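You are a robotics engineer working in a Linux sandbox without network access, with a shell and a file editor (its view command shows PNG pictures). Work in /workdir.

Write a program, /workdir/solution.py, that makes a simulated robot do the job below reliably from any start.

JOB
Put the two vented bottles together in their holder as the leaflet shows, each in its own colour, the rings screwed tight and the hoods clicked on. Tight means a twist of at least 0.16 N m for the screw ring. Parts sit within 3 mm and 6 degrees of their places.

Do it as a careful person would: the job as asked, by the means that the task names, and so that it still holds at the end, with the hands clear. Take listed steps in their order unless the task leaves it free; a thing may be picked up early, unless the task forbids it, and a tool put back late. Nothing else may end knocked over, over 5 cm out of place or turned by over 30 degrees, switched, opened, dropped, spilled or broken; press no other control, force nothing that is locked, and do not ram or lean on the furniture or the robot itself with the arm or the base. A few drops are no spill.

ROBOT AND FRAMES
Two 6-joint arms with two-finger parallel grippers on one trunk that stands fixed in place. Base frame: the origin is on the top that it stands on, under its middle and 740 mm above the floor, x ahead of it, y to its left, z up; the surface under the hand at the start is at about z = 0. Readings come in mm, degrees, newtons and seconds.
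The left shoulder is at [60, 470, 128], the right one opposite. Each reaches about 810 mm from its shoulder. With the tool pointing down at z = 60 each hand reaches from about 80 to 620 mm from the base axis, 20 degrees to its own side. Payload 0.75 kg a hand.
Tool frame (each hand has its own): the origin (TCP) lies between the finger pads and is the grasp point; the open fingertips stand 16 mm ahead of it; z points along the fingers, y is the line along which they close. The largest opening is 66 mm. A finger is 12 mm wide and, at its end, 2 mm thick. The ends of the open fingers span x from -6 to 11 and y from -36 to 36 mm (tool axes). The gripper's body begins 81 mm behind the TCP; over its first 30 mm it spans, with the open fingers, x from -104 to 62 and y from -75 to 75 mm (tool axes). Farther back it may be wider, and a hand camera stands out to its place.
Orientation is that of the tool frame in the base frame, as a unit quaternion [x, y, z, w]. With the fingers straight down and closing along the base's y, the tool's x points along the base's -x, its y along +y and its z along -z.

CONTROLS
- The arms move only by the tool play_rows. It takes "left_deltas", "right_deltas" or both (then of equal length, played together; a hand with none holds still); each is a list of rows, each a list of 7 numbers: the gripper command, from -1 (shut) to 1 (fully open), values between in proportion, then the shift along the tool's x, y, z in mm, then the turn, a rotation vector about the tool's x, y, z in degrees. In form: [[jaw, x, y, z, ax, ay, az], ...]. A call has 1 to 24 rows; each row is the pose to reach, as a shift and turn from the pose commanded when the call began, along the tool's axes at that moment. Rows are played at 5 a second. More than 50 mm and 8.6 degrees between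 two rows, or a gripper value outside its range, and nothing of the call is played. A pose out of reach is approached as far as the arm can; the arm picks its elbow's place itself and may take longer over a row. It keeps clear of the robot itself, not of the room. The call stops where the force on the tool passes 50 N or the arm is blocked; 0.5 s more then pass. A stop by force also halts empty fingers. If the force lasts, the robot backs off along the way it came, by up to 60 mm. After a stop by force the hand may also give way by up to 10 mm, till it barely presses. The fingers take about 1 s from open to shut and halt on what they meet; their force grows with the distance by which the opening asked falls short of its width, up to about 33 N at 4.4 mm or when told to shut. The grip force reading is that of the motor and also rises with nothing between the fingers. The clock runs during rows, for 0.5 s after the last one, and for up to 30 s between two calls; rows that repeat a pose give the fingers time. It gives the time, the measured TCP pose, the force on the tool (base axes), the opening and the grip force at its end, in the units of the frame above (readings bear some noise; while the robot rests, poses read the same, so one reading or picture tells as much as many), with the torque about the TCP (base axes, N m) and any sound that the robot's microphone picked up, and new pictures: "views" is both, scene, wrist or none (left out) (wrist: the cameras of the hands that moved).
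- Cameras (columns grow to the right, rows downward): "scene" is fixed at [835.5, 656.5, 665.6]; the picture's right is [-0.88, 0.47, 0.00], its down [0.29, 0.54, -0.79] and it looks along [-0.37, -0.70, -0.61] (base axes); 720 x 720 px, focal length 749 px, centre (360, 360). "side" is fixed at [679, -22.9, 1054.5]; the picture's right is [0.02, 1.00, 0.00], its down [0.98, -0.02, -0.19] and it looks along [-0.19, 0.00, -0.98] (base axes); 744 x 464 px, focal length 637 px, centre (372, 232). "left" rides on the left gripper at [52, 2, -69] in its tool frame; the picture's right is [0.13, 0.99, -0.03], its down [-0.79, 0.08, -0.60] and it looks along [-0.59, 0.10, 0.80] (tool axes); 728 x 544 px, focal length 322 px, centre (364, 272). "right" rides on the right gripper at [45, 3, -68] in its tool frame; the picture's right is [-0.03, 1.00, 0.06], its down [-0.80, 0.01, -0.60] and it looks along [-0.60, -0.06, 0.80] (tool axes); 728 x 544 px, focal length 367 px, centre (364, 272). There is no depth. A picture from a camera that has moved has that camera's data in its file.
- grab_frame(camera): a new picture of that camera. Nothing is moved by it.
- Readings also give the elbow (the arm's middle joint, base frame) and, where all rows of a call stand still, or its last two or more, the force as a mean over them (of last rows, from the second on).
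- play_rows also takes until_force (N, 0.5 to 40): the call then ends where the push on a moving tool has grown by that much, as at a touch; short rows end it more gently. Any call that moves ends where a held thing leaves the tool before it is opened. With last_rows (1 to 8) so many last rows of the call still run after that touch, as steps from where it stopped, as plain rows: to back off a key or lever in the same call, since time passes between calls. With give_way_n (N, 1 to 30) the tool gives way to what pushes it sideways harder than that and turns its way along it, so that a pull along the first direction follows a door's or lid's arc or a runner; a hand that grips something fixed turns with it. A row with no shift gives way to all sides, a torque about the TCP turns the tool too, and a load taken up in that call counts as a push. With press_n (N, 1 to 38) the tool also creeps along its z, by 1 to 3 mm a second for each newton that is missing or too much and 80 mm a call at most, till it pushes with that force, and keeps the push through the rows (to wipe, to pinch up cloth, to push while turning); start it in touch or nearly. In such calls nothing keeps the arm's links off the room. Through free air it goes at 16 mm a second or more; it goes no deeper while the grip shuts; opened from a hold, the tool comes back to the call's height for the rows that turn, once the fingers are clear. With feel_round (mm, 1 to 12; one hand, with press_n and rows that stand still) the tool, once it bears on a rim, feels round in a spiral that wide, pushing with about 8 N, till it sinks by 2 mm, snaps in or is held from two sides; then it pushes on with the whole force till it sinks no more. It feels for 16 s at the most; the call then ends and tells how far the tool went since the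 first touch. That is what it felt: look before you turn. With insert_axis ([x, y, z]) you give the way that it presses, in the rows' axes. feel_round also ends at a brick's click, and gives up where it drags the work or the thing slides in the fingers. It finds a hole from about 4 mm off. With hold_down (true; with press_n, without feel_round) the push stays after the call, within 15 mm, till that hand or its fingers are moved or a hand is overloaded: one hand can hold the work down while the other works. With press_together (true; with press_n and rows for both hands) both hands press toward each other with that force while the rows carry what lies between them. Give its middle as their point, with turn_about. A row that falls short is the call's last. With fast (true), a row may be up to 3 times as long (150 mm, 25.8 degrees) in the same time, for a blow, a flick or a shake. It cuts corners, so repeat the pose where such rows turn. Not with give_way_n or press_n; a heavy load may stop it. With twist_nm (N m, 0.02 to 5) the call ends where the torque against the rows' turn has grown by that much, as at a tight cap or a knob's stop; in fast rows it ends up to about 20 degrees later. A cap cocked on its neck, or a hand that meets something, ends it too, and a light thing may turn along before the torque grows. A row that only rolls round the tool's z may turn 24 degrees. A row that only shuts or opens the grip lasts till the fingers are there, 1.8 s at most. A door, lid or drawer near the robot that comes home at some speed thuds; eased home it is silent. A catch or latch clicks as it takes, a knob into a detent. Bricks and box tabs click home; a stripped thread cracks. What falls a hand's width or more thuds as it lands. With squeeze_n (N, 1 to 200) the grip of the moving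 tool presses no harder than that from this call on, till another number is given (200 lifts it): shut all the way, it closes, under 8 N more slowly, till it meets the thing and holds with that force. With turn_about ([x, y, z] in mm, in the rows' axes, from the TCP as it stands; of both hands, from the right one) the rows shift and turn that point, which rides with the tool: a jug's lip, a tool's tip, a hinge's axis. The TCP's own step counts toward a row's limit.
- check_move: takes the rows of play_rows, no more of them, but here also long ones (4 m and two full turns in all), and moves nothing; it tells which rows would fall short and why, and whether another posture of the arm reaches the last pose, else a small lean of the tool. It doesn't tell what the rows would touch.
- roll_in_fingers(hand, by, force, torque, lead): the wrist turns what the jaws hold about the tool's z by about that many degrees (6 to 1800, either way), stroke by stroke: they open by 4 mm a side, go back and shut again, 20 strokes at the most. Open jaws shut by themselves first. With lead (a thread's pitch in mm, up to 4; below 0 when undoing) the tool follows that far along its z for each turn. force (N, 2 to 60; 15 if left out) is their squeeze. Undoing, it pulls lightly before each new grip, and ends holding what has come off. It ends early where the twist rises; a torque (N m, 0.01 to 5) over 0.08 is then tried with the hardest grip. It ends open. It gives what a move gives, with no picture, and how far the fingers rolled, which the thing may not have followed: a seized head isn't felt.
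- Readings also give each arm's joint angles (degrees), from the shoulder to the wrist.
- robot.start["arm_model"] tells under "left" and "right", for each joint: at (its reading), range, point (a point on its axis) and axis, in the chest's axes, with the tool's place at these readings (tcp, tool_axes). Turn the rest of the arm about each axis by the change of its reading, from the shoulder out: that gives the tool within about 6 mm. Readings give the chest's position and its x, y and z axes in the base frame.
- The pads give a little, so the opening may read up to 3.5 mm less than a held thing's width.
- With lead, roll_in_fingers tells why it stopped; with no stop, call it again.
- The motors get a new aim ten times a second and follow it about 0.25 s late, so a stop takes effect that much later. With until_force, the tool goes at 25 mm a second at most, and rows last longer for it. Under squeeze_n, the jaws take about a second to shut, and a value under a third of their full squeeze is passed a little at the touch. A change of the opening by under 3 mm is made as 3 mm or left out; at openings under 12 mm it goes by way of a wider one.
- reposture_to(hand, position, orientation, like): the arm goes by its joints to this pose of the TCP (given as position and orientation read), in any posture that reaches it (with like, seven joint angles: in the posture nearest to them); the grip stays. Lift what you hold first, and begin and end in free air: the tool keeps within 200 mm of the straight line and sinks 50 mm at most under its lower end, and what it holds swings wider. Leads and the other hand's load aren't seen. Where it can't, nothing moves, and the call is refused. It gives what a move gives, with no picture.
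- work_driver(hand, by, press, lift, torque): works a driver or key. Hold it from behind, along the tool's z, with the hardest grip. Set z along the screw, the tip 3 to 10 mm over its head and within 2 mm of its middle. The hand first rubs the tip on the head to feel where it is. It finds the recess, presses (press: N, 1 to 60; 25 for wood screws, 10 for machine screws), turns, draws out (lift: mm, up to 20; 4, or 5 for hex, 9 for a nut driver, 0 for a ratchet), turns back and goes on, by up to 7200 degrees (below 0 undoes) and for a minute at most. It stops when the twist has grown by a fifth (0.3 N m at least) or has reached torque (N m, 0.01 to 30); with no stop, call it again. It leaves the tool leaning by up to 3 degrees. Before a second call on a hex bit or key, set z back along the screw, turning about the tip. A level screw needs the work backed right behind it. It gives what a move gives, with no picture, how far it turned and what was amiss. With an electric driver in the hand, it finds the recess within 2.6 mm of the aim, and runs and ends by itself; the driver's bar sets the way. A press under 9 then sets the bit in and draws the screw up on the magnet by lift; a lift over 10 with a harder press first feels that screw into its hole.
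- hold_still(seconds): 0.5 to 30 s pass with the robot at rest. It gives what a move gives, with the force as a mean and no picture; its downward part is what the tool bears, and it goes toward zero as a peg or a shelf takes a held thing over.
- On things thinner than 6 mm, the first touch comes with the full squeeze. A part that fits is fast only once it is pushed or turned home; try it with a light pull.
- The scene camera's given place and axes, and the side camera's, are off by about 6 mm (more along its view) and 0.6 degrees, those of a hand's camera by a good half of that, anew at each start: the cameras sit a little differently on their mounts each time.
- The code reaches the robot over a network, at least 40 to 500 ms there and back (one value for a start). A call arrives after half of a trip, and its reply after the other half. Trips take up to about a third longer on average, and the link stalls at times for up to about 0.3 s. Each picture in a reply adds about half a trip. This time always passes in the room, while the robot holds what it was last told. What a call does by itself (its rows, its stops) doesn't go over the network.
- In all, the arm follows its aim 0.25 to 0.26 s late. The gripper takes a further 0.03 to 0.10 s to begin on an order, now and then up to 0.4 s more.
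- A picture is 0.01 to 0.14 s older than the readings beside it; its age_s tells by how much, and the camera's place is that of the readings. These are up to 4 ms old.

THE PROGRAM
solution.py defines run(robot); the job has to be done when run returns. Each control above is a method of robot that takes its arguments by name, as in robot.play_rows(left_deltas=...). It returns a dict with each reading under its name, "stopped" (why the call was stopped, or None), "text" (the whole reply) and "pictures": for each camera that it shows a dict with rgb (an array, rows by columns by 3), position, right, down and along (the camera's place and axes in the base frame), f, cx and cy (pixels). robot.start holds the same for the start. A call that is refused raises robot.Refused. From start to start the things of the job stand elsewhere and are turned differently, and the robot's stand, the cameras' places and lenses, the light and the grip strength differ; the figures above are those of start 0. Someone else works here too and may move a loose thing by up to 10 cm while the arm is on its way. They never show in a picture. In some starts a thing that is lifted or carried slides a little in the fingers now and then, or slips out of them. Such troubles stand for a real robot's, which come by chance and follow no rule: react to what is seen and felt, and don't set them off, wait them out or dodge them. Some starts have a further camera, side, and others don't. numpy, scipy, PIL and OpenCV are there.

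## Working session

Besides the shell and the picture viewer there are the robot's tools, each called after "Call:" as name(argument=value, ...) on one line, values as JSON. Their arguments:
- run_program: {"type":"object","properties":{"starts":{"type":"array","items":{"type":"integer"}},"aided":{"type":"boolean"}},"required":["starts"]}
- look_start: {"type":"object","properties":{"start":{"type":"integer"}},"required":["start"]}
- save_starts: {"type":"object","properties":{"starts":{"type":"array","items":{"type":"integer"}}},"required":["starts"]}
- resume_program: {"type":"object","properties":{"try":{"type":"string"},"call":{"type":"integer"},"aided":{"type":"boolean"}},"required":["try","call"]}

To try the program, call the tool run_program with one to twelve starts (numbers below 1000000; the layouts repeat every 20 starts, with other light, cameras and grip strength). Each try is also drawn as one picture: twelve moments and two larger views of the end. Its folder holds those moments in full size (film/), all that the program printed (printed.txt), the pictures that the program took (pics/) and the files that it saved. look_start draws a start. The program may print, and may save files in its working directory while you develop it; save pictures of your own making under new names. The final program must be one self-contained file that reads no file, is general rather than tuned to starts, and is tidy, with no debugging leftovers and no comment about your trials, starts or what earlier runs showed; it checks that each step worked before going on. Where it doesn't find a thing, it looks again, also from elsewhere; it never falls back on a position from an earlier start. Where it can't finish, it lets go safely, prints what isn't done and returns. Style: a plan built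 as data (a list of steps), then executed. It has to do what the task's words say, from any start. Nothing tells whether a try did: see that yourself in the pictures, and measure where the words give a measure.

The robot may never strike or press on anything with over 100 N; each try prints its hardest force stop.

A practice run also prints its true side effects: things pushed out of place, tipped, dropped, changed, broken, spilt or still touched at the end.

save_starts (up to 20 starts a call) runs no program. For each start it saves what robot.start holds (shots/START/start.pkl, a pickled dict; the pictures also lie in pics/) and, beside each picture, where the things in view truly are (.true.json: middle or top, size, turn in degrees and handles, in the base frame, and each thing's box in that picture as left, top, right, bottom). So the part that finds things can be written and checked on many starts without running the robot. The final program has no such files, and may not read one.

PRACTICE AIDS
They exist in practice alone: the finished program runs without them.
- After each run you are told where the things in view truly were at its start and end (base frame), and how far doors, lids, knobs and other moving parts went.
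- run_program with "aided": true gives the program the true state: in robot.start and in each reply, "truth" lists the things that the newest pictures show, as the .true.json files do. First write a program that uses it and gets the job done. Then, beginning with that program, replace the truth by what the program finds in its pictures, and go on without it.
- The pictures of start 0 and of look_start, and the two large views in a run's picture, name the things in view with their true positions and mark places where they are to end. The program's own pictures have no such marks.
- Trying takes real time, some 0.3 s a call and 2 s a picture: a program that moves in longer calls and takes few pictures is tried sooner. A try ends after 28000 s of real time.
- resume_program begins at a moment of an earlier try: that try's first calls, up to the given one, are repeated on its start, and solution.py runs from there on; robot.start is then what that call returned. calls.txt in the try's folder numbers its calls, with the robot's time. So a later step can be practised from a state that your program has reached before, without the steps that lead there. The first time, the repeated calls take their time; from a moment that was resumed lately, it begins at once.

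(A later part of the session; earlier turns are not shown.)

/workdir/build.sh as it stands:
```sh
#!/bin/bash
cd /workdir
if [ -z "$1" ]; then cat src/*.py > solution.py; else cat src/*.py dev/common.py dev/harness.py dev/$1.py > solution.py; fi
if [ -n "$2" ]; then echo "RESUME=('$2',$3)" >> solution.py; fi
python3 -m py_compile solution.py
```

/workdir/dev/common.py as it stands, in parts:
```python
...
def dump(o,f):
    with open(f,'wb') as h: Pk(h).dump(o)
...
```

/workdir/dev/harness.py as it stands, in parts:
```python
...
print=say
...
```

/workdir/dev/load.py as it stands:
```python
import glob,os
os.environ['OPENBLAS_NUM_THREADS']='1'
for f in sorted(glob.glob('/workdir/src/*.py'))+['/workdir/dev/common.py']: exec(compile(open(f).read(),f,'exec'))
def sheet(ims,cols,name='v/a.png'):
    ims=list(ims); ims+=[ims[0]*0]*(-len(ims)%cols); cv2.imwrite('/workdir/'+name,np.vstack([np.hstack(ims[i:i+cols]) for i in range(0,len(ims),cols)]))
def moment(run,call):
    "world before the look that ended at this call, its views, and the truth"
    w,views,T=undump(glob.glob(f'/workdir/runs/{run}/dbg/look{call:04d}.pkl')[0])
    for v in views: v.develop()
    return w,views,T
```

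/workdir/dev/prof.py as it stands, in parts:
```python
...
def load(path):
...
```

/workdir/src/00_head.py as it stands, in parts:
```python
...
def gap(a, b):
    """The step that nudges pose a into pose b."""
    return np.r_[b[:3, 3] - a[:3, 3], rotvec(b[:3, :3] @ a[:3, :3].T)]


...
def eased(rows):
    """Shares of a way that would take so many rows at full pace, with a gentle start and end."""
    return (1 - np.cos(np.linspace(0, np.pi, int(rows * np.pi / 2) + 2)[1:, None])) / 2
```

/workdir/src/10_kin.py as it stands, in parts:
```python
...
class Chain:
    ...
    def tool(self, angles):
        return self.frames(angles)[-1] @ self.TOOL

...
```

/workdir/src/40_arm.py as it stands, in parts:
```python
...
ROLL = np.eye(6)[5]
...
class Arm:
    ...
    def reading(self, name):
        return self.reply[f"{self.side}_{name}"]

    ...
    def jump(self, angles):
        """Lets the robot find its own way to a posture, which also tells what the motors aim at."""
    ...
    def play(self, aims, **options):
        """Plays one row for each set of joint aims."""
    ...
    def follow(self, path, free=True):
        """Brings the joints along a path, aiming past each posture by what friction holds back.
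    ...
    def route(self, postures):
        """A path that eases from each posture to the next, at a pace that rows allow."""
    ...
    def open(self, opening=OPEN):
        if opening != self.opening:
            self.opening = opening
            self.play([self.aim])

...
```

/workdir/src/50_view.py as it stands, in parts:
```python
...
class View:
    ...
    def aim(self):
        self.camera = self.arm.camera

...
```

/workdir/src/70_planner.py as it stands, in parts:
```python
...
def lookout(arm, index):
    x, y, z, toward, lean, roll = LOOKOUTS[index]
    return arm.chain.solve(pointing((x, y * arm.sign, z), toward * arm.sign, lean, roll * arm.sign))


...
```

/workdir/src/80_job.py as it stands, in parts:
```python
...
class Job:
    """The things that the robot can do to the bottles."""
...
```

Call:
run_program(starts=[0,3,19], aided=true)

```text
start 0: the program ran to its end; ended at 781 s after 469 calls; force stops 0; side effects: none; picture: runs/012_start0/film.png
truly, at the start (base frame, mm): twin bottle holder middle [401.0, -3.0, 16.0], turned 92.0 degrees; vented bottle middle [432.0, -402.0, 53.0], turned 85.0 degrees; vent tube middle [399.0, -286.0, 47.0], turned -90.0 degrees; latex teat middle [416.0, -212.0, 24.0], turned -33.0 degrees; vented bottle middle [375.0, 376.0, 53.0], turned -94.0 degrees; vent tube middle [392.0, 269.0, 47.0], turned 108.0 degrees; latex teat middle [369.0, 196.0, 24.0], turned 92.0 degrees; screw ring middle [490.0, -233.0, 14.0], turned -124.0 degrees; bottle hood middle [483.0, -333.0, 24.0], turned 113.0 degrees; screw ring middle [471.0, 233.0, 14.0], turned -98.0 degrees; bottle hood middle [469.0, 374.0, 24.0], turned 67.0 degrees; leaflet middle [185.0, 54.0, 132.0], turned 89.0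 degrees; bottle parts tray middle [411.0, 283.0, 24.0], turned 92.0 degrees; bottle parts tray middle [460.0, -300.0, 24.0], turned 95.0 degrees
truly, at the end (base frame, mm): twin bottle holder middle [401.0, -3.0, 16.0], turned 92.0 degrees; vented bottle middle [404.0, -61.0, 58.0], turned 27.0 degrees; vent tube middle [404.0, -61.0, 79.0], turned -172.0 degrees; latex teat middle [404.0, -60.0, 130.0], turned -99.0 degrees; vented bottle middle [399.0, 55.0, 58.0], turned 113.0 degrees; vent tube middle [399.0, 55.0, 79.0], turned -33.0 degrees; latex teat middle [399.0, 55.0, 130.0], turned 0.0 degrees; screw ring middle [404.0, -61.0, 110.0], turned -134.0 degrees; bottle hood middle [404.0, -61.0, 135.0], turned 158.0 degrees; screw ring middle [399.0, 55.0, 110.0], turned -113.0 degrees; bottle hood middle [399.0, 55.0, 135.0], turned 41.0 degrees; leaflet middle [185.0, 54.0, 132.0], turned 89.0 degrees; bottle parts tray middle [460.0, -301.0, 24.0], turned 95.0 degrees; bottle parts tray middle [411.0, 283.0, 24.0], turned 92.0 degrees

start 3: the program ran to its end; ended at 247 s after 96 calls; force stops 0; side effects: none; picture: runs/012_start3/film.png
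truly, at the start (base frame, mm): twin bottle holder middle [409.0, -42.0, 14.0], turned 86.0 degrees; vented bottle middle [410.0, 309.0, 49.0], turned 126.0 degrees; vent tube middle [397.0, -361.0, 43.0], turned -53.0 degrees; latex teat middle [398.0, -269.0, 22.0], turned 30.0 degrees; vented bottle middle [418.0, -458.0, 49.0], turned -17.0 degrees; vent tube middle [554.0, 360.0, 17.0], turned -150.0 degrees; latex teat middle [409.0, 159.0, 22.0], turned 93.0 degrees; screw ring middle [469.0, 227.0, 13.0], turned -85.0 degrees; bottle hood middle [490.0, 305.0, 22.0], turned -172.0 degrees; screw ring middle [479.0, -296.0, 13.0], turned 22.0 degrees; bottle hood middle [483.0, -403.0, 22.0], turned 176.0 degrees; leaflet middle [194.0, -55.0, 132.0], turned 90.0 degrees; bottle parts tray middle [456.0, 243.0, 22.0], turned 84.0 degrees; bottle parts tray middle [458.0, -352.0, 22.0], turned 98.0 degrees
truly, at the end (base frame, mm): twin bottle holder middle [377.0, 0.0, 14.0], turned 94.0 degrees; vented bottle middle [311.0, -55.0, 24.0], turned 7.0 degrees; vent tube middle [397.0, -361.0, 43.0], turned -53.0 degrees; latex teat middle [398.0, -269.0, 22.0], turned 30.0 degrees; vented bottle middle [418.0, -458.0, 49.0], turned -17.0 degrees; vent tube middle [552.0, 359.0, 17.0], turned -152.0 degrees; latex teat middle [409.0, 159.0, 22.0], turned 93.0 degrees; screw ring middle [469.0, 227.0, 13.0], turned -85.0 degrees; bottle hood middle [490.0, 305.0, 22.0], turned -172.0 degrees; screw ring middle [479.0, -296.0, 13.0], turned 22.0 degrees; bottle hood middle [483.0, -403.0, 22.0], turned 176.0 degrees; leaflet middle [194.0, -55.0, 132.0], turned 90.0 degrees; bottle parts tray middle [458.0, -352.0, 22.0], turned 98.0 degrees; bottle parts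 tray middle [456.0, 243.0, 22.0], turned 84.0 degrees

start 19: the program ran to its end; ended at 297 s after 141 calls; force stops 0; side effects: vb vent teal is still touched; picture: runs/012_start19/film.png
truly, at the start (base frame, mm): twin bottle holder middle [437.0, -59.0, 9.0], turned 91.0 degrees; vented bottle middle [375.0, 298.0, 47.0], turned -152.0 degrees; vent tube middle [407.0, -383.0, 40.0], turned -115.0 degrees; latex teat middle [412.0, -290.0, 17.0], turned -3.0 degrees; vented bottle middle [414.0, -472.0, 47.0], turned -51.0 degrees; vent tube middle [548.0, 294.0, 12.0], turned 64.0 degrees; latex teat middle [385.0, 134.0, 17.0], turned 91.0 degrees; screw ring middle [506.0, -284.0, 7.0], turned 90.0 degrees; bottle hood middle [528.0, -388.0, 17.0], turned 114.0 degrees; screw ring middle [445.0, 208.0, 7.0], turned 96.0 degrees; bottle hood middle [487.0, 268.0, 17.0], turned -109.0 degrees; leaflet middle [192.0, -106.0, 125.0], turned 88.0 degrees; bottle parts tray middle [429.0, 221.0, 18.0], turned 91.0 degrees; bottle parts tray middle [469.0, -369.0, 18.0], turned 97.0 degrees
truly, at the end (base frame, mm): twin bottle holder middle [358.0, -34.0, 9.0], turned 89.0 degrees; vented bottle middle [358.0, -92.0, 52.0], turned -111.0 degrees; vent tube middle [407.0, -383.0, 61.0], turned -116.0 degrees; latex teat middle [412.0, -290.0, 17.0], turned -3.0 degrees; vented bottle middle [360.0, 25.0, 52.0], turned -67.0 degrees; vent tube middle [548.0, 294.0, 12.0], turned 64.0 degrees; latex teat middle [385.0, 134.0, 17.0], turned 91.0 degrees; screw ring middle [506.0, -284.0, 7.0], turned 90.0 degrees; bottle hood middle [528.0, -388.0, 17.0], turned 114.0 degrees; screw ring middle [445.0, 208.0, 7.0], turned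 96.0 degrees; bottle hood middle [487.0, 268.0, 17.0], turned -109.0 degrees; bottle parts tray middle [469.0, -369.0, 18.0], turned 97.0 degrees; bottle parts tray middle [429.0, 221.0, 18.0], turned 91.0 degrees; leaflet middle [192.0, -106.0, 125.0], turned 88.0 degrees
```

```bash
cd /workdir; sort -k2 -n v/mem.txt | tail -1; grep -v trial runs/012_start0/my.txt | cut -c1-200 | grep -v "  look" ; echo; cut -c1-330 runs/012_start3/my.txt | grep -v trial | tail -22; echo;  cut -c1-200 runs/012_start19/my.txt | tail -8
```

```text
23:55:27 1289 13
0 == find the parts and read the leaflet t=0 wall=0
48 == put the right bottle in its place t=116 wall=203
54   settle 4 [ 0.2  0.3  0.9  0.2 -0.1 -0.1]
57   shut r 51.6 lean 0 [  9 -69  95   3  64  -3]
75   settle 5 [-0.1 -0.3  0.6 -0.1  0.2 -0.1]
80 teal bottle miss [-0.3  0.9 -0.5] 0.6695790690678959 Evidence(shown=1.0, found=np.float64(0.8810663796728051)) 
80 == put the left bottle in its place t=191 wall=300
89   shut l 51.3 lean 10 [-19 -82 113   5  49  -4]
101   settle 5 [-0.3  1.4 -2.5  0.3  0.1 -0.0]
108   settle 4 [ 0.3 -0.0 -0.3 -0.1 -0.2 -0.2]
113 orange bottle miss [ 0.6 -0.6 -0.4] 0.38366782112427394 Evidence(shown=2.0, found=np.float64(1.9267584818859336)) 
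113 == put the right vent in its place t=241 wall=386
121   shut r 23.2 lean 10 [ 27 -75 100   3  55  -2]
139 blue vent miss [ 1.0 -0.6 -0.1] 1.5165736561607301 Evidence(shown=1.6013888888888888, found=np.float64(1.2739889294559572)) 
139 == put the left vent in its place t=283 wall=449
147   shut l 23.8 lean 10 [-33 -73  98   5  55  -6]
163   settle 4 [ 0.3 -0.2 -1.0  0.1 -0.2 -0.2]
168 blue vent miss [ 0.2 -0.1 -0.1] 1.0535495216435085 Evidence(shown=1.5535823637477035, found=np.float64(1.2873311512501493)) 
168 == put the right teat in its place t=329 wall=523
178   shut r 30.2 lean 10 [ 36 -59  93  -2  47  21]
188   settle 4 [ 0.5 -0.2  0.2 -0.1 -0.2 -0.3]
196   settle 5 [-0.5 -1.7 -1.6 -0.4  0.1  0.1]
201 latex teat miss [ 0.6 -0.5  0.4] 0.4678394499458457 Evidence(shown=2.0, found=np.float64(1.6610781230368319)) 
201 == put the left teat in its place t=377 wall=593
205 TROUBLE the latex teat has moved
206 == put the left teat in its place t=389 wall=605
213   shut l 29.6 lean 10 [-35 -67 105  -5  45  45]
224   settle 5 [ 0.3 -0.9  0.7 -0.1 -0.1  0.1]
232   settle 5 [ 0.2  0.8 -1.9  0.2 -0.1  0.1]
237 latex teat miss [-0.4 -0.8  0.3] 0.9745749125653363 Evidence(shown=2.0, found=np.float64(1.8025878974435803)) 
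237 == put the right ring in its place t=430 wall=671
247   settle 4 [-0.7  0.2 -0.2  0.1  0.2  0.2]
248   shut r 51.6 lean 11 [ 25 -50  79  11  53 -37]
259   settle 5 [-0.4 -0.1 -1.4 -0.1  0.2  0.1]
269 teal ring miss [-0.2  0.3 -1.2] 2.2933142665060737 Evidence(shown=1.9610389610389611, found=np.float64(1.3869358379521919)) 
269 == screw the right ring tight t=474 wall=738
280   settle 5 [ 0.2 -0.2  0.3  0.1  0.0  0.0]
281   shut r 51.3 lean 1 [  49  -40   40    3   92 -160]
282   shut r 51.0 lean 1 [  49  -40   40    3   92 -160]
288 twists [0.1, 0.09, 0.06, 0.08, 0.09] 122.15999490989654
294   shut r 51.0 lean 0 [  49  -40   40    3   90 -160]
300 twists [0.09, 0.08, 0.11, 0.08, 0.05] 121.81683212777597
309   settle 5 [ 0.4 -1.2 -1.7 -0.3 -0.0 -0.2]
310   shut r 51.3 lean 0 [  49  -40   40    3   90 -160]
318 twists [0.1, 0.22, 0.21, 0.4, 0.38, 0.38] 117.98248723975911
323 ring at [ 0.2 -0.1 -6.0] Evidence(shown=1.948051948051948, found=np.float64(1.343060119294201))
323 == put the left ring in its place t=558 wall=902
331   shut l 51.6 lean 11 [-30 -52  82  -3  51  34]
341   settle 4 [ 0.1 -0.1  0.9 -0.3 -0.1 -0.1]
351 orange ring miss [ 0.3 -0.4 -0.7] 2.1523437566985915 Evidence(shown=2.0, found=np.float64(1.3246907578345382)) 
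351 == screw the left ring tight t=599 wall=956
359   shut l 51.3 lean 1 [ -52  -39   39    3   90 -161]
360   shut l 51.0 lean 1 [ -52  -39   39    3   89 -161]
366 twists [0.09, 0.11, 0.09, 0.1, 0.07] 119.50703361255532
373   shut l 51.3 lean 0 [ -52  -38   37    4   91 -161]
379 twists [0.1, 0.07, 0.07, 0.1, 0.08] 119.93476080206942
385   shut l 50.8 lean 0 [ -52  -38   37    4   91 -161]
393 twists [0.07, 0.22, 0.21, 0.25, 0.33, 0.31] 119.39269251792315
398 ring at [ 0.6  0.1 -5.5] Evidence(shown=2.0, found=np.float64(1.4515784792570516))
398 == put the right hood in its place t=674 wall=1187
405   shut r 48.7 lean 9 [ 18 -58  91   0  49  19]
416   settle 5 [-0.6  0.4 -0.3  0.1  0.2 -0.1]
424   settle 5 [-0.0  0.5  0.5  0.1 -0.2  0.1]
427    # play_rows ['heard: snap'] None
432 teal hood miss [ 1.2  0.6 -0.7] 1.4426809280552984 Evidence(shown=1.0151515151515151, found=np.float64(0.6402226337014674)) snap
432 == put the left hood in its place t=726 wall=1293
440   shut l 48.4 lean 9 [-14 -61  95   1  48  21]
451   settle 4 [ 0.0 -0.1 -0.1 -0.1  0.0  0.1]
459   settle 5 [ 0.7  0.2  0.8 -0.1 -0.1 -0.1]
464    # play_rows ['heard: snap'] None
469 orange hood miss [ 1.4 -0.1  1.4] 0.6899194265564367 Evidence(shown=1.0952380952380953, found=np.float64(0.7806238376025527)) snap
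469 END t=780 wall=1417 cpu=85 mem=365

42   look r tra 0.6/0.63 [-12.2,-0.3,0.7 t0/0] hol 1.0/0.92 [-10.4,0.2,0.9 t0/0]
45   look r tra 0.7/0.75 [-12.2,-0.4,0.5 t0/0] hol 0.6/0.97 [-10.3,0.1,0.6 t0/0]
48   look r tra 0.7/0.75 [-12.0,-0.3,0.4 t0/0]
48   look l bot 6.0/0.94 [-6.8,1.4,0.4 t0/0] tra 6.6/0.83 [-8.1,1.1,1.3 t0/0] hoo 7.8/0.89 [-8.2,0.2,0.5 t0/0] rin 10.0/0.95 [-8.0,1.3,-0.5 t0/0] tea 8.7/0.95 [-8.8,0.8,0.5 t0/0] ven 5.5/0.76 [-7.4,-0.9,0.4 t86/86] hol 12.9/0.90 [-9.6,0.5,1.8 t0/0] lea 3.3/0.85 [-10.3,2.1,0.6 t0/0] tea 7.9/0.94 [-10.5,0.6,0.7 t0/0] rin 8.3/0.96 
48 == bring the holder within reach t=123 wall=244
51   look r hol 0.8/0.94 [-7.7,-0.6,0.9 t0/0] tra 0.2/0.83 [-8.1,1.6,0.5 t0/0]
53   look r hol 0.8/0.96 [-7.9,-0.2,0.7 t0/0] tra 0.1/0.79 [-8.0,1.7,0.3 t0/0]
56   shut r 3.8 lean 10 [ 54 -45  68 -10  55  32]
63   look r lea 0.4/0.85 [-9.8,2.2,-0.5 t0/0] tea 1.0/0.93 [-8.6,1.1,-0.8 t0/0] rin 1.0/0.92 [-7.9,1.8,-1.6 t0/0]
66   look r lea 0.2/0.85 [-9.9,2.4,-0.8 t0/0] tea 1.0/0.93 [-8.6,1.3,-1.0 t0/0] rin 1.0/0.89 [-7.9,1.9,-1.8 t0/0]
69   look r lea 0.2/0.80 [-9.7,2.4,-0.5 t0/0] tea 0.2/0.97 [-8.5,1.3,-0.8 t0/0] tea 0.2/0.00 [-9.6,1.2,-0.5 t0/0]
69 == put the right bottle in its place t=199 wall=324
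73   look l bot 1.0/1.00 [-6.2,2.5,-0.8 t0/0] hoo 0.4/0.80 [-7.6,0.9,-0.8 t0/0] tra 0.7/0.68 [-7.5,1.7,0.2 t0/0]
75   look l bot 1.0/0.99 [-6.0,2.1,-0.9 t0/0] hoo 0.2/0.72 [-7.4,0.8,-0.9 t0/0] tra 0.4/0.61 [-7.3,1.6,0.0 t0/0]
77   shut l 48.3 lean 20 [-24 -78 111  -3  36   5]
79   look l bot 0.7/1.00 [-5.9,1.7,-1.6 t1/0] tra 0.3/0.62 [-7.3,1.6,-0.2 t0/0] ven 0.2/0.24 [-4.4,0.8,-1.5 t85/87]
84   look l bot 1.5/0.99 [-8.5,1.7,-2.5 t1/0] hol 1.2/0.78 [-8.6,-0.6,-0.2 t0/0] lea 0.6/0.85 [-9.0,2.7,-1.2 t0/0]
89   look l bot 1.5/1.00 [-8.4,1.4,-2.0 t0/1] hol 1.2/0.79 [-8.4,-0.7,-0.3 t0/0] lea 0.6/0.82 [-8.9,2.7,-1.3 t0/0]
94   settle 5 [ 2.5 -4.1  3.1 -0.6 -0.3  0.3]
96    # play_rows ["left hand out of reach, approached as far as the arm can: row 1 (row 1: the arm can't take that pose from this posture; short by 0.0 mm and 4.0 degrees)"] None
96 TROUBLE the left arm stopped: out of reach
96 END t=247 wall=399 cpu=103 mem=390

130 orange bottle miss [ 0.8 -1.4 -0.4] 1.448586322350274 Evidence(shown=2.0, found=np.float64(1.8952854671280277)) 
130 == put the right vent in its place t=279 wall=448
133   look r ven 1.0/1.00 [4.0,-3.0,2.0 t0/0] tra 0.8/0.87 [3.0,-3.0,3.0 t0/0] tea 1.0/0.87 [4.3,-2.6,2.7 t0/0]
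135   look r ven 1.0/1.00 [4.1,-3.0,1.9 t0/0] tra 0.7/0.88 [2.9,-3.0,2.9 t0/0] tea 0.7/0.98 [4.2,-2.6,2.6 t0/0]
139   shut r 22.9 lean 1 [ 14 -73  98   1  65   0]
141   look r ven 0.7/1.00 [5.2,-1.8,-0.3 t1/1] tra 0.6/0.92 [2.9,-3.0,2.9 t0/0] tea 1.0/0.97 [4.3,-2.6,2.6 t0/0]
141 TROUBLE no clear way for the right arm
141 END t=296 wall=468 cpu=97 mem=370
```

View /workdir/runs/012_start0/film.png

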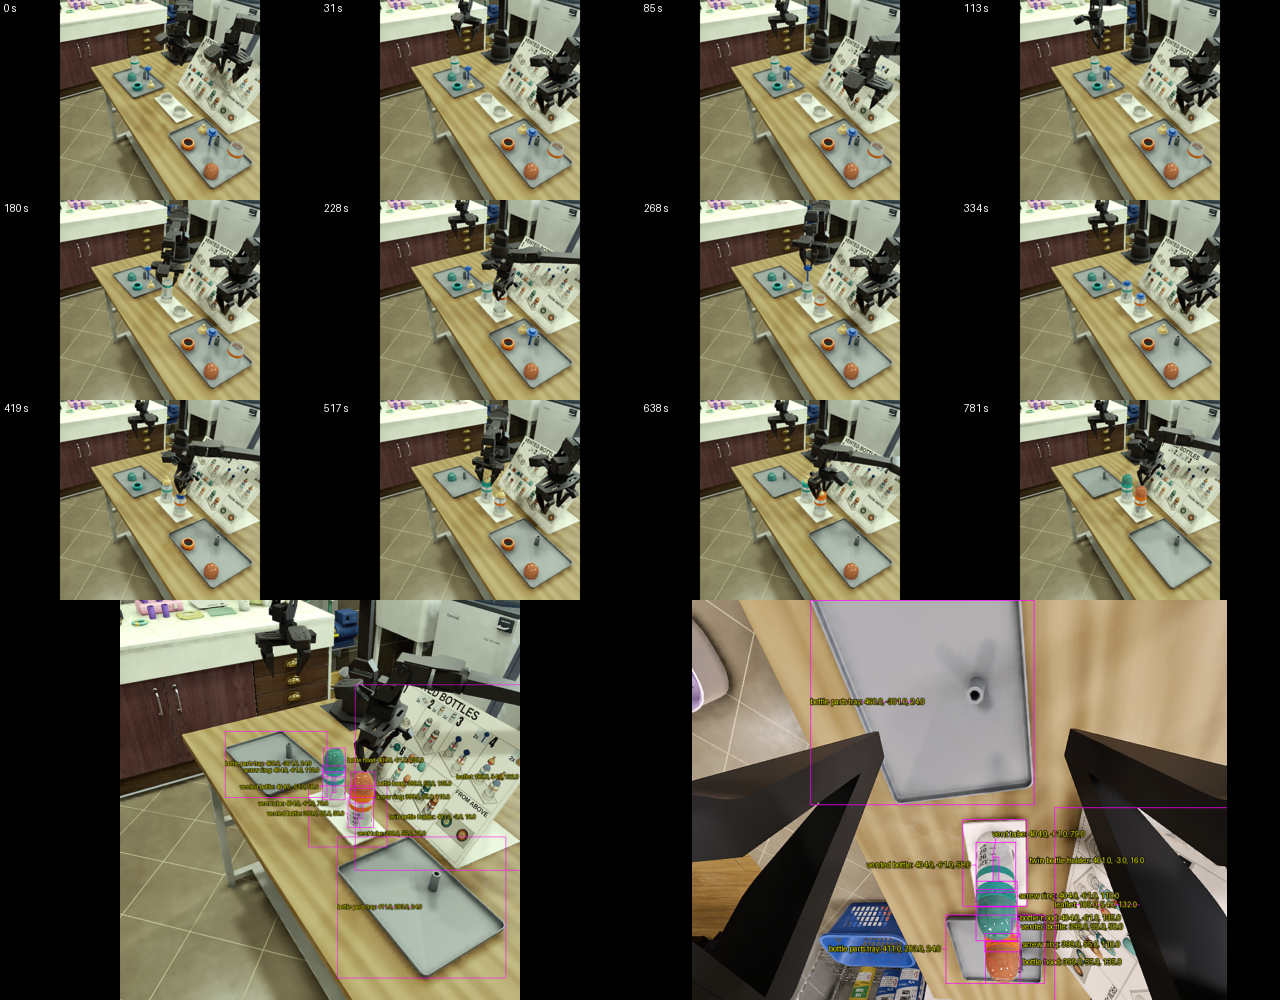

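```bash
cd /workdir && sed -n 82,97p runs/012_start3/calls.txt | cut -c1-250; grep -n trial runs/012_start3/my.txt | tail -3; python3 - <<'E'
import cv2,numpy as np
a=cv2.imread('runs/012_start3/dbg/look0089.jpg'); b=cv2.imread('runs/012_start3/film.png')[600:]
cv2.imwrite('v/a.png',np.vstack([a,cv2.resize(b,None,fx=a.shape[1]/b.shape[1],fy=a.shape[1]/b.shape[1])]))
import sys; sys.path.insert(0,'dev')
from load import *
for c in (84,89):
    w,v,T=moment('012_start3',c); a=w.left; print(a.angles,a.aim,a.trim,a.reply['left_joint angles'],a.reading('wrist_force'))
    print([(t['name'],t['centre']) for t in T if 'holder' in t['name'] or 'vented' in t['name']], w.holder.middle, a.held.middle)
E
```

```text
82 230.8 s play_rows
83 231.0 s grab_frame
84 231.3 s grab_frame
85 232.9 s play_rows
86 234.1 s play_rows
87 235.4 s play_rows
88 235.6 s grab_frame
89 235.9 s grab_frame
90 237.5 s play_rows
91 238.6 s play_rows
92 239.7 s play_rows
93 240.8 s play_rows
94 241.9 s play_rows
95 245.1 s play_rows
96 247.2 s play_rows
59:69     trial holder 0.58 [ 672.0 -130.0   -0.0] t0 3
60:69     trial holder 0.38 [394.0 217.0  -0.0] t0 3
61:69     trial holder 0.57 [360.0  80.0  -0.0] t0 3
[-59.1 -37.1  38.6   1.1  67.7  -5.8] [-59.6 -37.4  37.0   1.0  67.9  -5.7] [[-0.1 -0.2  0.0  0.2 -0.1 -0.1]
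 [ 0.2  0.1  0.4 -0.1 -0.2 -0.1]] [59.0, 41.7, 0.0, 49.8, -0.8, 67.8, 5.5] [-5.4, 9.8, -2.5]
[('twin bottle holder', [377.0, 0.0, 14.0]), ('vented bottle', [381.0, -54.0, 90.0]), ('vented bottle', [418.0, -458.0, 49.0]), ('twin bottle holder', [377.0, 0.0, 14.0]), ('vented bottle', [381.0, -54.0, 90.0]), ('vented bottle', [418.0, -458.0, 49.0])] [367.8  -0.5  14.1] [371.1 -52.2  89.8]
[-59.2 -37.1  40.7   1.0  65.3  -5.4] [-58.8 -37.6  40.8   0.7  65.0  -5.6] [[-0.1 -0.1 -0.0  0.2 -0.1 -0.2]
 [ 0.2  0.1  0.4  0.0 -0.1  0.1]] [59.1, 41.6, 0.0, 52.1, -0.7, 65.3, 5.1] [1.5, -1.3, 1.6]
[('twin bottle holder', [377.0, 0.0, 14.0]), ('vented bottle', [380.0, -55.0, 79.0]), ('vented bottle', [418.0, -458.0, 49.0]), ('twin bottle holder', [377.0, 0.0, 14.0]), ('vented bottle', [380.0, -55.0, 79.0]), ('vented bottle', [418.0, -458.0, 49.0])] [368.4  -0.6  13.8] [371.5 -53.5  77.9]
```

View /workdir/v/a.png

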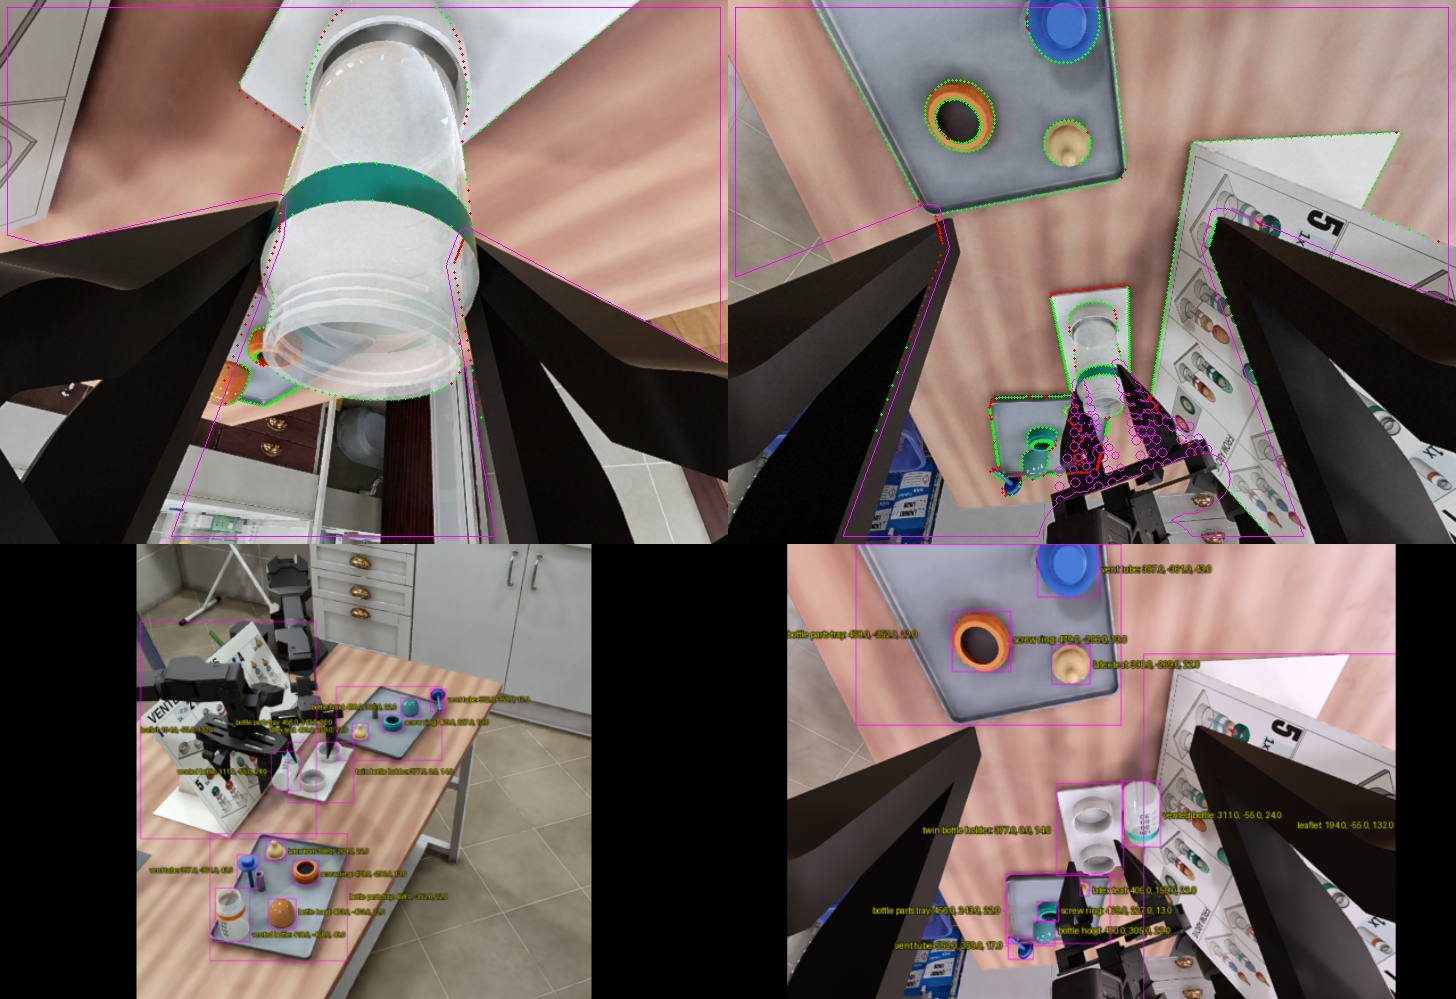

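```bash
cd /workdir && cat > dev/e10.py <<'E'
def experiment(robot):
    job=Job(robot); w=job.world; rng=np.random.default_rng(0); out=[]
    for a in w.arms: a.jump(lookout(a,0))
    for a in w.arms:
        def go(d,n=1,rest=1,tag=''):
            q0,a0=a.angles,a.aim; a.play(list(np.linspace(a0,a0+d,n+1)[1:])+[a0+d]*rest); out.append((a.side,tag,q0,a0,a.angles,a.aim,np.array(a.reading('wrist_force')),np.array(a.reading('ft_torque'))))
        a.follow(a.route([a.angles,np.array([-15.*a.sign,-46,42,0,65,0])]))
        for d,n in ((.2,14),(-.2,14),(.4,6)):
            for i in range(n): go(d*np.array([.5,1,-1,.5,.5,.5]),tag='ramp')
        for i in range(3): go(np.zeros(6),1,10,'wait')
        for i in range(30):
            d=rng.normal(size=6)*[.8,1.6,1.6,.8,.8,.8]*(rng.random(6)<.6); d[1]-=.3*(a.aim[1]+46)*(d[1]!=0); go(d,tag='rand')
            if i%3==0: go(np.zeros(6),tag='wait')
    pickle.dump(out,open('log.pkl','wb'))
E
./build.sh e10
```

```text
(no output)
```

Call:
run_program(starts=[3,0], aided=true)

```text
start 3: the program ran to its end; ended at 195 s after 158 calls; force stops 0; side effects: none; picture: runs/013_start3/film.png
truly, at the start (base frame, mm): twin bottle holder middle [409.0, -42.0, 14.0], turned 86.0 degrees; vented bottle middle [410.0, 309.0, 49.0], turned 126.0 degrees; vent tube middle [397.0, -361.0, 43.0], turned -53.0 degrees; latex teat middle [398.0, -269.0, 22.0], turned 30.0 degrees; vented bottle middle [418.0, -458.0, 49.0], turned -17.0 degrees; vent tube middle [554.0, 360.0, 17.0], turned -150.0 degrees; latex teat middle [409.0, 159.0, 22.0], turned 93.0 degrees; screw ring middle [469.0, 227.0, 13.0], turned -85.0 degrees; bottle hood middle [490.0, 305.0, 22.0], turned -172.0 degrees; screw ring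 middle [479.0, -296.0, 13.0], turned 22.0 degrees; bottle hood middle [483.0, -403.0, 22.0], turned 176.0 degrees; leaflet middle [194.0, -55.0, 132.0], turned 90.0 degrees; bottle parts tray middle [456.0, 243.0, 22.0], turned 84.0 degrees; bottle parts tray middle [458.0, -352.0, 22.0], turned 98.0 degrees
truly, at the end (base frame, mm): twin bottle holder middle [409.0, -42.0, 14.0], turned 86.0 degrees; vented bottle middle [410.0, 309.0, 49.0], turned 126.0 degrees; vent tube middle [397.0, -361.0, 43.0], turned -53.0 degrees; latex teat middle [398.0, -269.0, 22.0], turned 30.0 degrees; vented bottle middle [418.0, -458.0, 49.0], turned -17.0 degrees; vent tube middle [554.0, 360.0, 17.0], turned -150.0 degrees; latex teat middle [409.0, 159.0, 22.0], turned 93.0 degrees; screw ring middle [469.0, 227.0, 13.0], turned -85.0 degrees; bottle hood middle [490.0, 305.0, 22.0], turned -172.0 degrees; screw ring middle [479.0, -296.0, 13.0], turned 22.0 degrees; bottle hood middle [483.0, -403.0, 22.0], turned 176.0 degrees; bottle parts tray middle [456.0, 243.0, 22.0], turned 84.0 degrees; bottle parts tray middle [458.0, -352.0, 22.0], turned 98.0 degrees

start 0: the program ran to its end; ended at 196 s after 158 calls; force stops 0; side effects: none; picture: runs/013_start0/film.png
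truly, at the start (base frame, mm): twin bottle holder middle [401.0, -3.0, 16.0], turned 92.0 degrees; vented bottle middle [432.0, -402.0, 53.0], turned 85.0 degrees; vent tube middle [399.0, -286.0, 47.0], turned -90.0 degrees; latex teat middle [416.0, -212.0, 24.0], turned -33.0 degrees; vented bottle middle [375.0, 376.0, 53.0], turned -94.0 degrees; vent tube middle [392.0, 269.0, 47.0], turned 108.0 degrees; latex teat middle [369.0, 196.0, 24.0], turned 92.0 degrees; screw ring middle [490.0, -233.0, 14.0], turned -124.0 degrees; bottle hood middle [483.0, -333.0, 24.0], turned 113.0 degrees; screw ring middle [471.0, 233.0, 14.0], turned -98.0 degrees; bottle hood middle [469.0, 374.0, 24.0], turned 67.0 degrees; leaflet middle [185.0, 54.0, 132.0], turned 89.0 degrees; bottle parts tray middle [411.0, 283.0, 24.0], turned 92.0 degrees; bottle parts tray middle [460.0, -300.0, 24.0], turned 95.0 degrees
truly, at the end (base frame, mm): twin bottle holder middle [401.0, -3.0, 16.0], turned 92.0 degrees; vented bottle middle [432.0, -402.0, 53.0], turned 85.0 degrees; vent tube middle [399.0, -286.0, 47.0], turned -90.0 degrees; latex teat middle [416.0, -212.0, 24.0], turned -33.0 degrees; vented bottle middle [375.0, 376.0, 53.0], turned -94.0 degrees; vent tube middle [392.0, 269.0, 47.0], turned 108.0 degrees; latex teat middle [369.0, 196.0, 24.0], turned 92.0 degrees; screw ring middle [490.0, -233.0, 14.0], turned -124.0 degrees; bottle hood middle [483.0, -333.0, 24.0], turned 113.0 degrees; screw ring middle [471.0, 233.0, 14.0], turned -98.0 degrees; bottle hood middle [469.0, 374.0, 24.0], turned 67.0 degrees; bottle parts tray middle [411.0, 283.0, 24.0], turned 92.0 degrees; bottle parts tray middle [460.0, -300.0, 24.0], turned 95.0 degrees
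```

```bash
cd /workdir && python3 - <<'E'
import pickle,numpy as np
np.set_printoptions(precision=2,suppress=True,linewidth=200,floatmode='fixed',sign=' ')
o=pickle.load(open('runs/013_start3/log.pkl','rb'))
for s,tag,q0,a0,q,a,f,t in [x for x in o if x[0]=='left'][:62]:
    k=[0,1,2,4]; print(tag[:3],(a-a0)[k],(q-q0)[k],(q-a)[k])
E
```

```text
ram [ 0.10  0.20 -0.20  0.10] [ 0.16  0.14 -0.26  0.02] [-0.24  0.66  0.67  0.30]
ram [ 0.10  0.20 -0.20  0.10] [ 0.24  0.16  0.03 -0.19] [-0.10  0.61  0.90  0.01]
ram [ 0.10  0.20 -0.20  0.10] [-0.01  0.16 -0.06  0.16] [-0.21  0.58  1.05  0.07]
ram [ 0.10  0.20 -0.20  0.10] [ 0.08  0.17 -0.12 -0.04] [-0.23  0.54  1.13 -0.07]
ram [ 0.10  0.20 -0.20  0.10] [ 0.05  0.03  0.08  0.02] [-0.29  0.37  1.41 -0.15]
ram [ 0.10  0.20 -0.20  0.10] [ 0.15  0.03  0.13 -0.14] [-0.24  0.20  1.74 -0.39]
ram [ 0.10  0.20 -0.20  0.10] [-0.01  0.58 -0.75  0.37] [-0.35  0.58  1.19 -0.12]
ram [ 0.10  0.20 -0.20  0.10] [ 0.04  0.03  0.03 -0.06] [-0.41  0.41  1.42 -0.28]
ram [ 0.10  0.20 -0.20  0.10] [ 0.30  0.03  0.04  0.04] [-0.22  0.23  1.66 -0.34]
ram [ 0.10  0.20 -0.20  0.10] [ 0.02  0.30 -0.44  0.28] [-0.30  0.33  1.42 -0.16]
ram [ 0.10  0.20 -0.20  0.10] [ 0.13  0.05 -0.06  0.03] [-0.27  0.18  1.55 -0.23]
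ram [ 0.10  0.20 -0.20  0.10] [ 0.17  0.21 -0.18 -0.02] [-0.20  0.19  1.57 -0.35]
ram [ 0.10  0.20 -0.20  0.10] [-0.01  0.41 -0.37  0.10] [-0.30  0.40  1.41 -0.36]
ram [ 0.10  0.20 -0.20  0.10] [ 0.09  0.27 -0.20  0.10] [-0.31  0.47  1.41 -0.35]
ram [-0.10 -0.20  0.20 -0.10] [-0.03  0.06 -0.35  0.31] [-0.24  0.73  0.85  0.05]
ram [-0.10 -0.20  0.20 -0.10] [-0.01 -0.06  0.14  0.07] [-0.15  0.87  0.80  0.23]
ram [-0.10 -0.20  0.20 -0.10] [ 0.03  0.00 -0.01 -0.01] [-0.02  1.07  0.59  0.32]
ram [-0.10 -0.20  0.20 -0.10] [-0.04 -0.01  0.02  0.15] [ 0.04  1.26  0.41  0.57]
ram [-0.10 -0.20  0.20 -0.10] [ 0.03  0.06  0.12 -0.56] [ 0.17  1.52  0.33  0.11]
ram [-0.10 -0.20  0.20 -0.10] [ 0.01  0.01 -0.01 -0.01] [ 0.28  1.73  0.12  0.20]
ram [-0.10 -0.20  0.20 -0.10] [-0.02 -0.06  0.10  0.06] [ 0.36  1.87  0.02  0.36]
ram [-0.10 -0.20  0.20 -0.10] [-0.10  0.11 -0.20  0.08] [ 0.36  2.18 -0.38  0.54]
ram [-0.10 -0.20  0.20 -0.10] [-0.10  0.03  0.25 -0.18] [ 0.36  2.41 -0.34  0.47]
ram [-0.10 -0.20  0.20 -0.10] [-0.21 -0.30  0.37 -0.08] [ 0.24  2.31 -0.16  0.48]
ram [-0.10 -0.20  0.20 -0.10] [-0.06 -0.30  0.47 -0.40] [ 0.29  2.20  0.11  0.18]
ram [-0.10 -0.20  0.20 -0.10] [-0.11 -0.06  0.11 -0.06] [ 0.28  2.34  0.02  0.22]
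ram [-0.10 -0.20  0.20 -0.10] [-0.13 -0.21  0.15 -0.10] [ 0.25  2.33 -0.04  0.22]
ram [-0.10 -0.20  0.20 -0.10] [ 0.00 -0.23  0.12 -0.01] [ 0.35  2.30 -0.11  0.31]
ram [ 0.20  0.40 -0.40  0.20] [ 0.04 -0.08  0.17 -0.25] [ 0.20  1.82  0.46 -0.14]
ram [ 0.20  0.40 -0.40  0.20] [-0.03  0.14 -0.34  0.48] [-0.03  1.57  0.52  0.14]
ram [ 0.20  0.40 -0.40  0.20] [ 0.02  0.02 -0.07  0.04] [-0.21  1.19  0.85 -0.02]
ram [ 0.20  0.40 -0.40  0.20] [ 0.23  0.06 -0.82  0.79] [-0.19  0.85  0.43  0.57]
ram [ 0.20  0.40 -0.40  0.20] [ 0.10  0.27 -0.40  0.33] [-0.29  0.72  0.43  0.70]
ram [ 0.20  0.40 -0.40  0.20] [ 0.03  0.23  0.02 -0.10] [-0.46  0.55  0.85  0.40]
wai [ 0.00  0.00  0.00  0.00] [ 0.01  0.02 -0.04  0.02] [-0.45  0.57  0.81  0.42]
wai [ 0.00  0.00  0.00  0.00] [ 0.00  0.00  0.00  0.00] [-0.45  0.57  0.81  0.42]
wai [ 0.00  0.00  0.00  0.00] [ 0.00  0.00  0.00  0.00] [-0.45  0.57  0.81  0.42]
ran [ 0.00  0.00  1.02  0.00] [ 0.12  0.26  0.54  0.05] [-0.33  0.84  0.33  0.47]
wai [ 0.00  0.00  0.00  0.00] [ 0.00  0.00  0.00  0.00] [-0.33  0.84  0.33  0.47]
ran [-1.86 -0.93 -1.99  0.00] [-1.77 -0.12 -1.80 -0.20] [-0.24  1.65  0.52  0.27]
ran [ 0.00 -0.15 -1.19 -0.37] [ 0.01 -0.05 -1.34  0.06] [-0.23  1.75  0.38  0.69]
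ran [-0.52 -0.46  1.25 -1.01] [-0.03  0.05  0.87 -1.51] [ 0.26  2.26 -0.01  0.19]
wai [ 0.00  0.00  0.00  0.00] [ 0.00  0.00  0.00  0.00] [ 0.26  2.26 -0.01  0.19]
ran [ 1.44  1.99  0.57 -0.00] [ 0.72  0.12  1.13  0.21] [-0.46  0.39  0.55  0.40]
ran [-0.35  0.00  2.78  0.00] [-0.04  0.06  3.04 -0.35] [-0.15  0.45  0.81  0.05]
ran [ 0.00 -1.70  2.92 -0.53] [ 0.06 -0.28  2.93 -0.95] [-0.10  1.87  0.82 -0.37]
wai [ 0.00  0.00  0.00  0.00] [ 0.00  0.00  0.00  0.00] [-0.10  1.87  0.82 -0.37]
ran [-1.02  0.00  0.00 -0.60] [-0.89  0.03 -0.03  0.03] [ 0.04  1.90  0.78  0.27]
ran [ 0.13 -1.14 -2.15  0.40] [-0.02 -0.91 -1.88  0.27] [-0.11  2.13  1.05  0.13]
ran [ 0.00  0.76  0.00 -0.06] [-0.00  0.05 -0.21 -0.18] [-0.11  1.42  0.84  0.01]
wai [ 0.00  0.00  0.00  0.00] [ 0.03 -0.00 -0.01  0.00] [-0.08  1.42  0.83  0.01]
ran [ 0.63  1.26  0.12  0.00] [ 0.11  0.47 -0.10  0.25] [-0.59  0.63  0.61  0.26]
ran [ 0.21  0.11  0.00  0.83] [ 0.45  0.20 -0.12  0.94] [-0.35  0.73  0.49  0.36]
ran [ 0.31  0.00 -0.57  0.00] [ 0.25  0.11 -0.67  0.10] [-0.41  0.84  0.40  0.47]
wai [ 0.00  0.00  0.00  0.00] [ 0.00  0.00  0.00  0.00] [-0.41  0.84  0.40  0.47]
ran [ 0.00 -0.02 -0.17  0.00] [ 0.01  0.00 -0.21  0.11] [-0.40  0.86  0.36  0.57]
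ran [ 0.00  0.00  0.00  0.00] [ 0.01  0.12 -0.24 -0.00] [-0.39  0.98  0.12  0.57]
ran [-0.19 -0.82 -1.67 -0.16] [-0.03 -0.04 -0.52 -0.32] [-0.23  1.76  1.27  0.41]
wai [ 0.00  0.00  0.00  0.00] [ 0.00  0.00  0.00  0.00] [-0.23  1.76  1.27  0.41]
ran [-1.05  1.49  0.00  1.31] [-0.58  0.39 -0.44  1.29] [ 0.24  0.65  0.82  0.39]
ran [ 0.58  0.60  0.00  0.00] [-0.01  0.44  0.20 -0.13] [-0.36  0.50  1.02  0.25]
ran [ 0.45 -0.88  0.00  0.00] [ 0.36  0.14 -0.24 -0.21] [-0.45  1.53  0.78  0.04]
```

```bash
cd /workdir && cat > dev/e10.py <<'E'
def experiment(robot):
    job=Job(robot); w=job.world; rng=np.random.default_rng(0); out=[]
    for a in w.arms: a.jump(lookout(a,0))
    a=w.left
    def go(d,n=1,rest=1,tag='',**k):
        q0,a0=a.angles,a.aim; a.play(list(a0+d*eased(n) if n>1 else [a0+d])+[a0+d]*rest,**k); out.append((a.side,tag,q0,a0,a.angles,a.aim,np.array(a.reading('wrist_force')),np.array(a.reading('ft_torque'))))
    a.follow(a.route([a.angles,np.array([-15.*a.sign,-52,42,0,65,0])])); D=np.array([1.5,3,3,2,-2,2])
    for tag,n,rest in (('fast',1,1),('slow',4,1),('norest',4,0),('long',4,6)):
        for i in range(12): go(D*(-1)**i,n,rest,tag)
    for i in range(8): go(D*.002*(-1)**i,1,1,'tiny')
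    for i in range(8): go(ROLL*10*(-1)**i,1,1,'roll')
    go(D,4,1,'pre')
    for i in range(14): go(np.array([.3,.4,.6,.4,-.6,.4]),1,0,'creep')
    pickle.dump(out,open('log.pkl','wb'))
E
./build.sh e10
```

```text
(no output)
```

Call:
run_program(starts=[3], aided=true)

```text
start 3: the program ran to its end; ended at 7 s after 4 calls; force stops 0; side effects: none; picture: runs/014_start3/film.png
truly, at the start (base frame, mm): twin bottle holder middle [409.0, -42.0, 14.0], turned 86.0 degrees; vented bottle middle [410.0, 309.0, 49.0], turned 126.0 degrees; vent tube middle [397.0, -361.0, 43.0], turned -53.0 degrees; latex teat middle [398.0, -269.0, 22.0], turned 30.0 degrees; vented bottle middle [418.0, -458.0, 49.0], turned -17.0 degrees; vent tube middle [554.0, 360.0, 17.0], turned -150.0 degrees; latex teat middle [409.0, 159.0, 22.0], turned 93.0 degrees; screw ring middle [469.0, 227.0, 13.0], turned -85.0 degrees; bottle hood middle [490.0, 305.0, 22.0], turned -172.0 degrees; screw ring middle [479.0, -296.0, 13.0], turned 22.0 degrees; bottle hood middle [483.0, -403.0, 22.0], turned 176.0 degrees; leaflet middle [194.0, -55.0, 132.0], turned 90.0 degrees; bottle parts tray middle [456.0, 243.0, 22.0], turned 84.0 degrees; bottle parts tray middle [458.0, -352.0, 22.0], turned 98.0 degrees
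truly, at the end (base frame, mm): twin bottle holder middle [409.0, -42.0, 14.0], turned 86.0 degrees; vented bottle middle [410.0, 309.0, 49.0], turned 126.0 degrees; vent tube middle [397.0, -361.0, 43.0], turned -53.0 degrees; latex teat middle [398.0, -269.0, 22.0], turned 30.0 degrees; vented bottle middle [418.0, -458.0, 49.0], turned -17.0 degrees; vent tube middle [554.0, 360.0, 17.0], turned -150.0 degrees; latex teat middle [409.0, 159.0, 22.0], turned 93.0 degrees; screw ring middle [469.0, 227.0, 13.0], turned -85.0 degrees; bottle hood middle [490.0, 305.0, 22.0], turned -172.0 degrees; screw ring middle [479.0, -296.0, 13.0], turned 22.0 degrees; bottle hood middle [483.0, -403.0, 22.0], turned 176.0 degrees; bottle parts tray middle [458.0, -352.0, 22.0], turned 98.0 degrees; bottle parts tray middle [456.0, 243.0, 22.0], turned 84.0 degrees; leaflet middle [194.0, -55.0, 132.0], turned 90.0 degrees
```

```bash
cd /workdir && python3 - <<'E'
import sys; sys.path.insert(0,'dev')
from load import *
np.set_printoptions(precision=2,suppress=True,linewidth=200,floatmode='fixed',sign=' ')
o=pickle.load(open('runs/014_start3/log.pkl','rb')); w,_,_=moment('012_start0',469); print(w.left.trim,w.right.trim); ch=w.left.chain
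for tag in('fast','slow','norest','long'):
    R=[x for x in o if x[1]==tag]
    for k in (0,1):
        e=np.array([x[4]-x[5] for x in R[k::2]]); c=np.array([gap(ch.tool(x[5]),ch.tool(x[4])) for x in R[k::2]]); print(tag,e.mean(0),e.std(0),c.std(0),e[:,2])
for tag in('tiny','roll','creep'):
    for j in (0,2,4): print(tag,j,np.array([(x[4]-x[5])[j] for x in o if x[1]==tag]))
E
```

```text
Traceback (most recent call last):
  File "<stdin>", line 4, in <module>
FileNotFoundError: [Errno 2] No such file or directory: 'runs/014_start3/log.pkl'
```

```bash
cd /workdir && tail -4 runs/014_start3/my.txt | cut -c1-300; sed -i 's/D=np.array(\[1.5,3,3,2,-2,2\])/D=np.array([1.5,3,-3,2,2,2])/' dev/e10.py; ./build.sh e10
```

```text
Refused: row 1 steps farther than a row can; nothing moved

4 END t=7 wall=7 cpu=0 mem=91
```

Call:
run_program(starts=[3], aided=true)

```text
start 3: the program ran to its end; ended at 147 s after 82 calls; force stops 0; side effects: none; picture: runs/015_start3/film.png
truly, at the start (base frame, mm): twin bottle holder middle [409.0, -42.0, 14.0], turned 86.0 degrees; vented bottle middle [410.0, 309.0, 49.0], turned 126.0 degrees; vent tube middle [397.0, -361.0, 43.0], turned -53.0 degrees; latex teat middle [398.0, -269.0, 22.0], turned 30.0 degrees; vented bottle middle [418.0, -458.0, 49.0], turned -17.0 degrees; vent tube middle [554.0, 360.0, 17.0], turned -150.0 degrees; latex teat middle [409.0, 159.0, 22.0], turned 93.0 degrees; screw ring middle [469.0, 227.0, 13.0], turned -85.0 degrees; bottle hood middle [490.0, 305.0, 22.0], turned -172.0 degrees; screw ring middle [479.0, -296.0, 13.0], turned 22.0 degrees; bottle hood middle [483.0, -403.0, 22.0], turned 176.0 degrees; leaflet middle [194.0, -55.0, 132.0], turned 90.0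 degrees; bottle parts tray middle [456.0, 243.0, 22.0], turned 84.0 degrees; bottle parts tray middle [458.0, -352.0, 22.0], turned 98.0 degrees
truly, at the end (base frame, mm): twin bottle holder middle [409.0, -42.0, 14.0], turned 86.0 degrees; vented bottle middle [410.0, 309.0, 49.0], turned 126.0 degrees; vent tube middle [397.0, -361.0, 43.0], turned -53.0 degrees; latex teat middle [398.0, -269.0, 22.0], turned 30.0 degrees; vented bottle middle [418.0, -458.0, 49.0], turned -17.0 degrees; vent tube middle [554.0, 360.0, 17.0], turned -150.0 degrees; latex teat middle [409.0, 159.0, 22.0], turned 93.0 degrees; screw ring middle [469.0, 227.0, 13.0], turned -85.0 degrees; bottle hood middle [490.0, 305.0, 22.0], turned -172.0 degrees; screw ring middle [479.0, -296.0, 13.0], turned 22.0 degrees; bottle hood middle [483.0, -403.0, 22.0], turned 176.0 degrees; bottle parts tray middle [456.0, 243.0, 22.0], turned 84.0 degrees; bottle parts tray middle [458.0, -352.0, 22.0], turned 98.0 degrees; leaflet middle [194.0, -55.0, 132.0], turned 90.0 degrees
```

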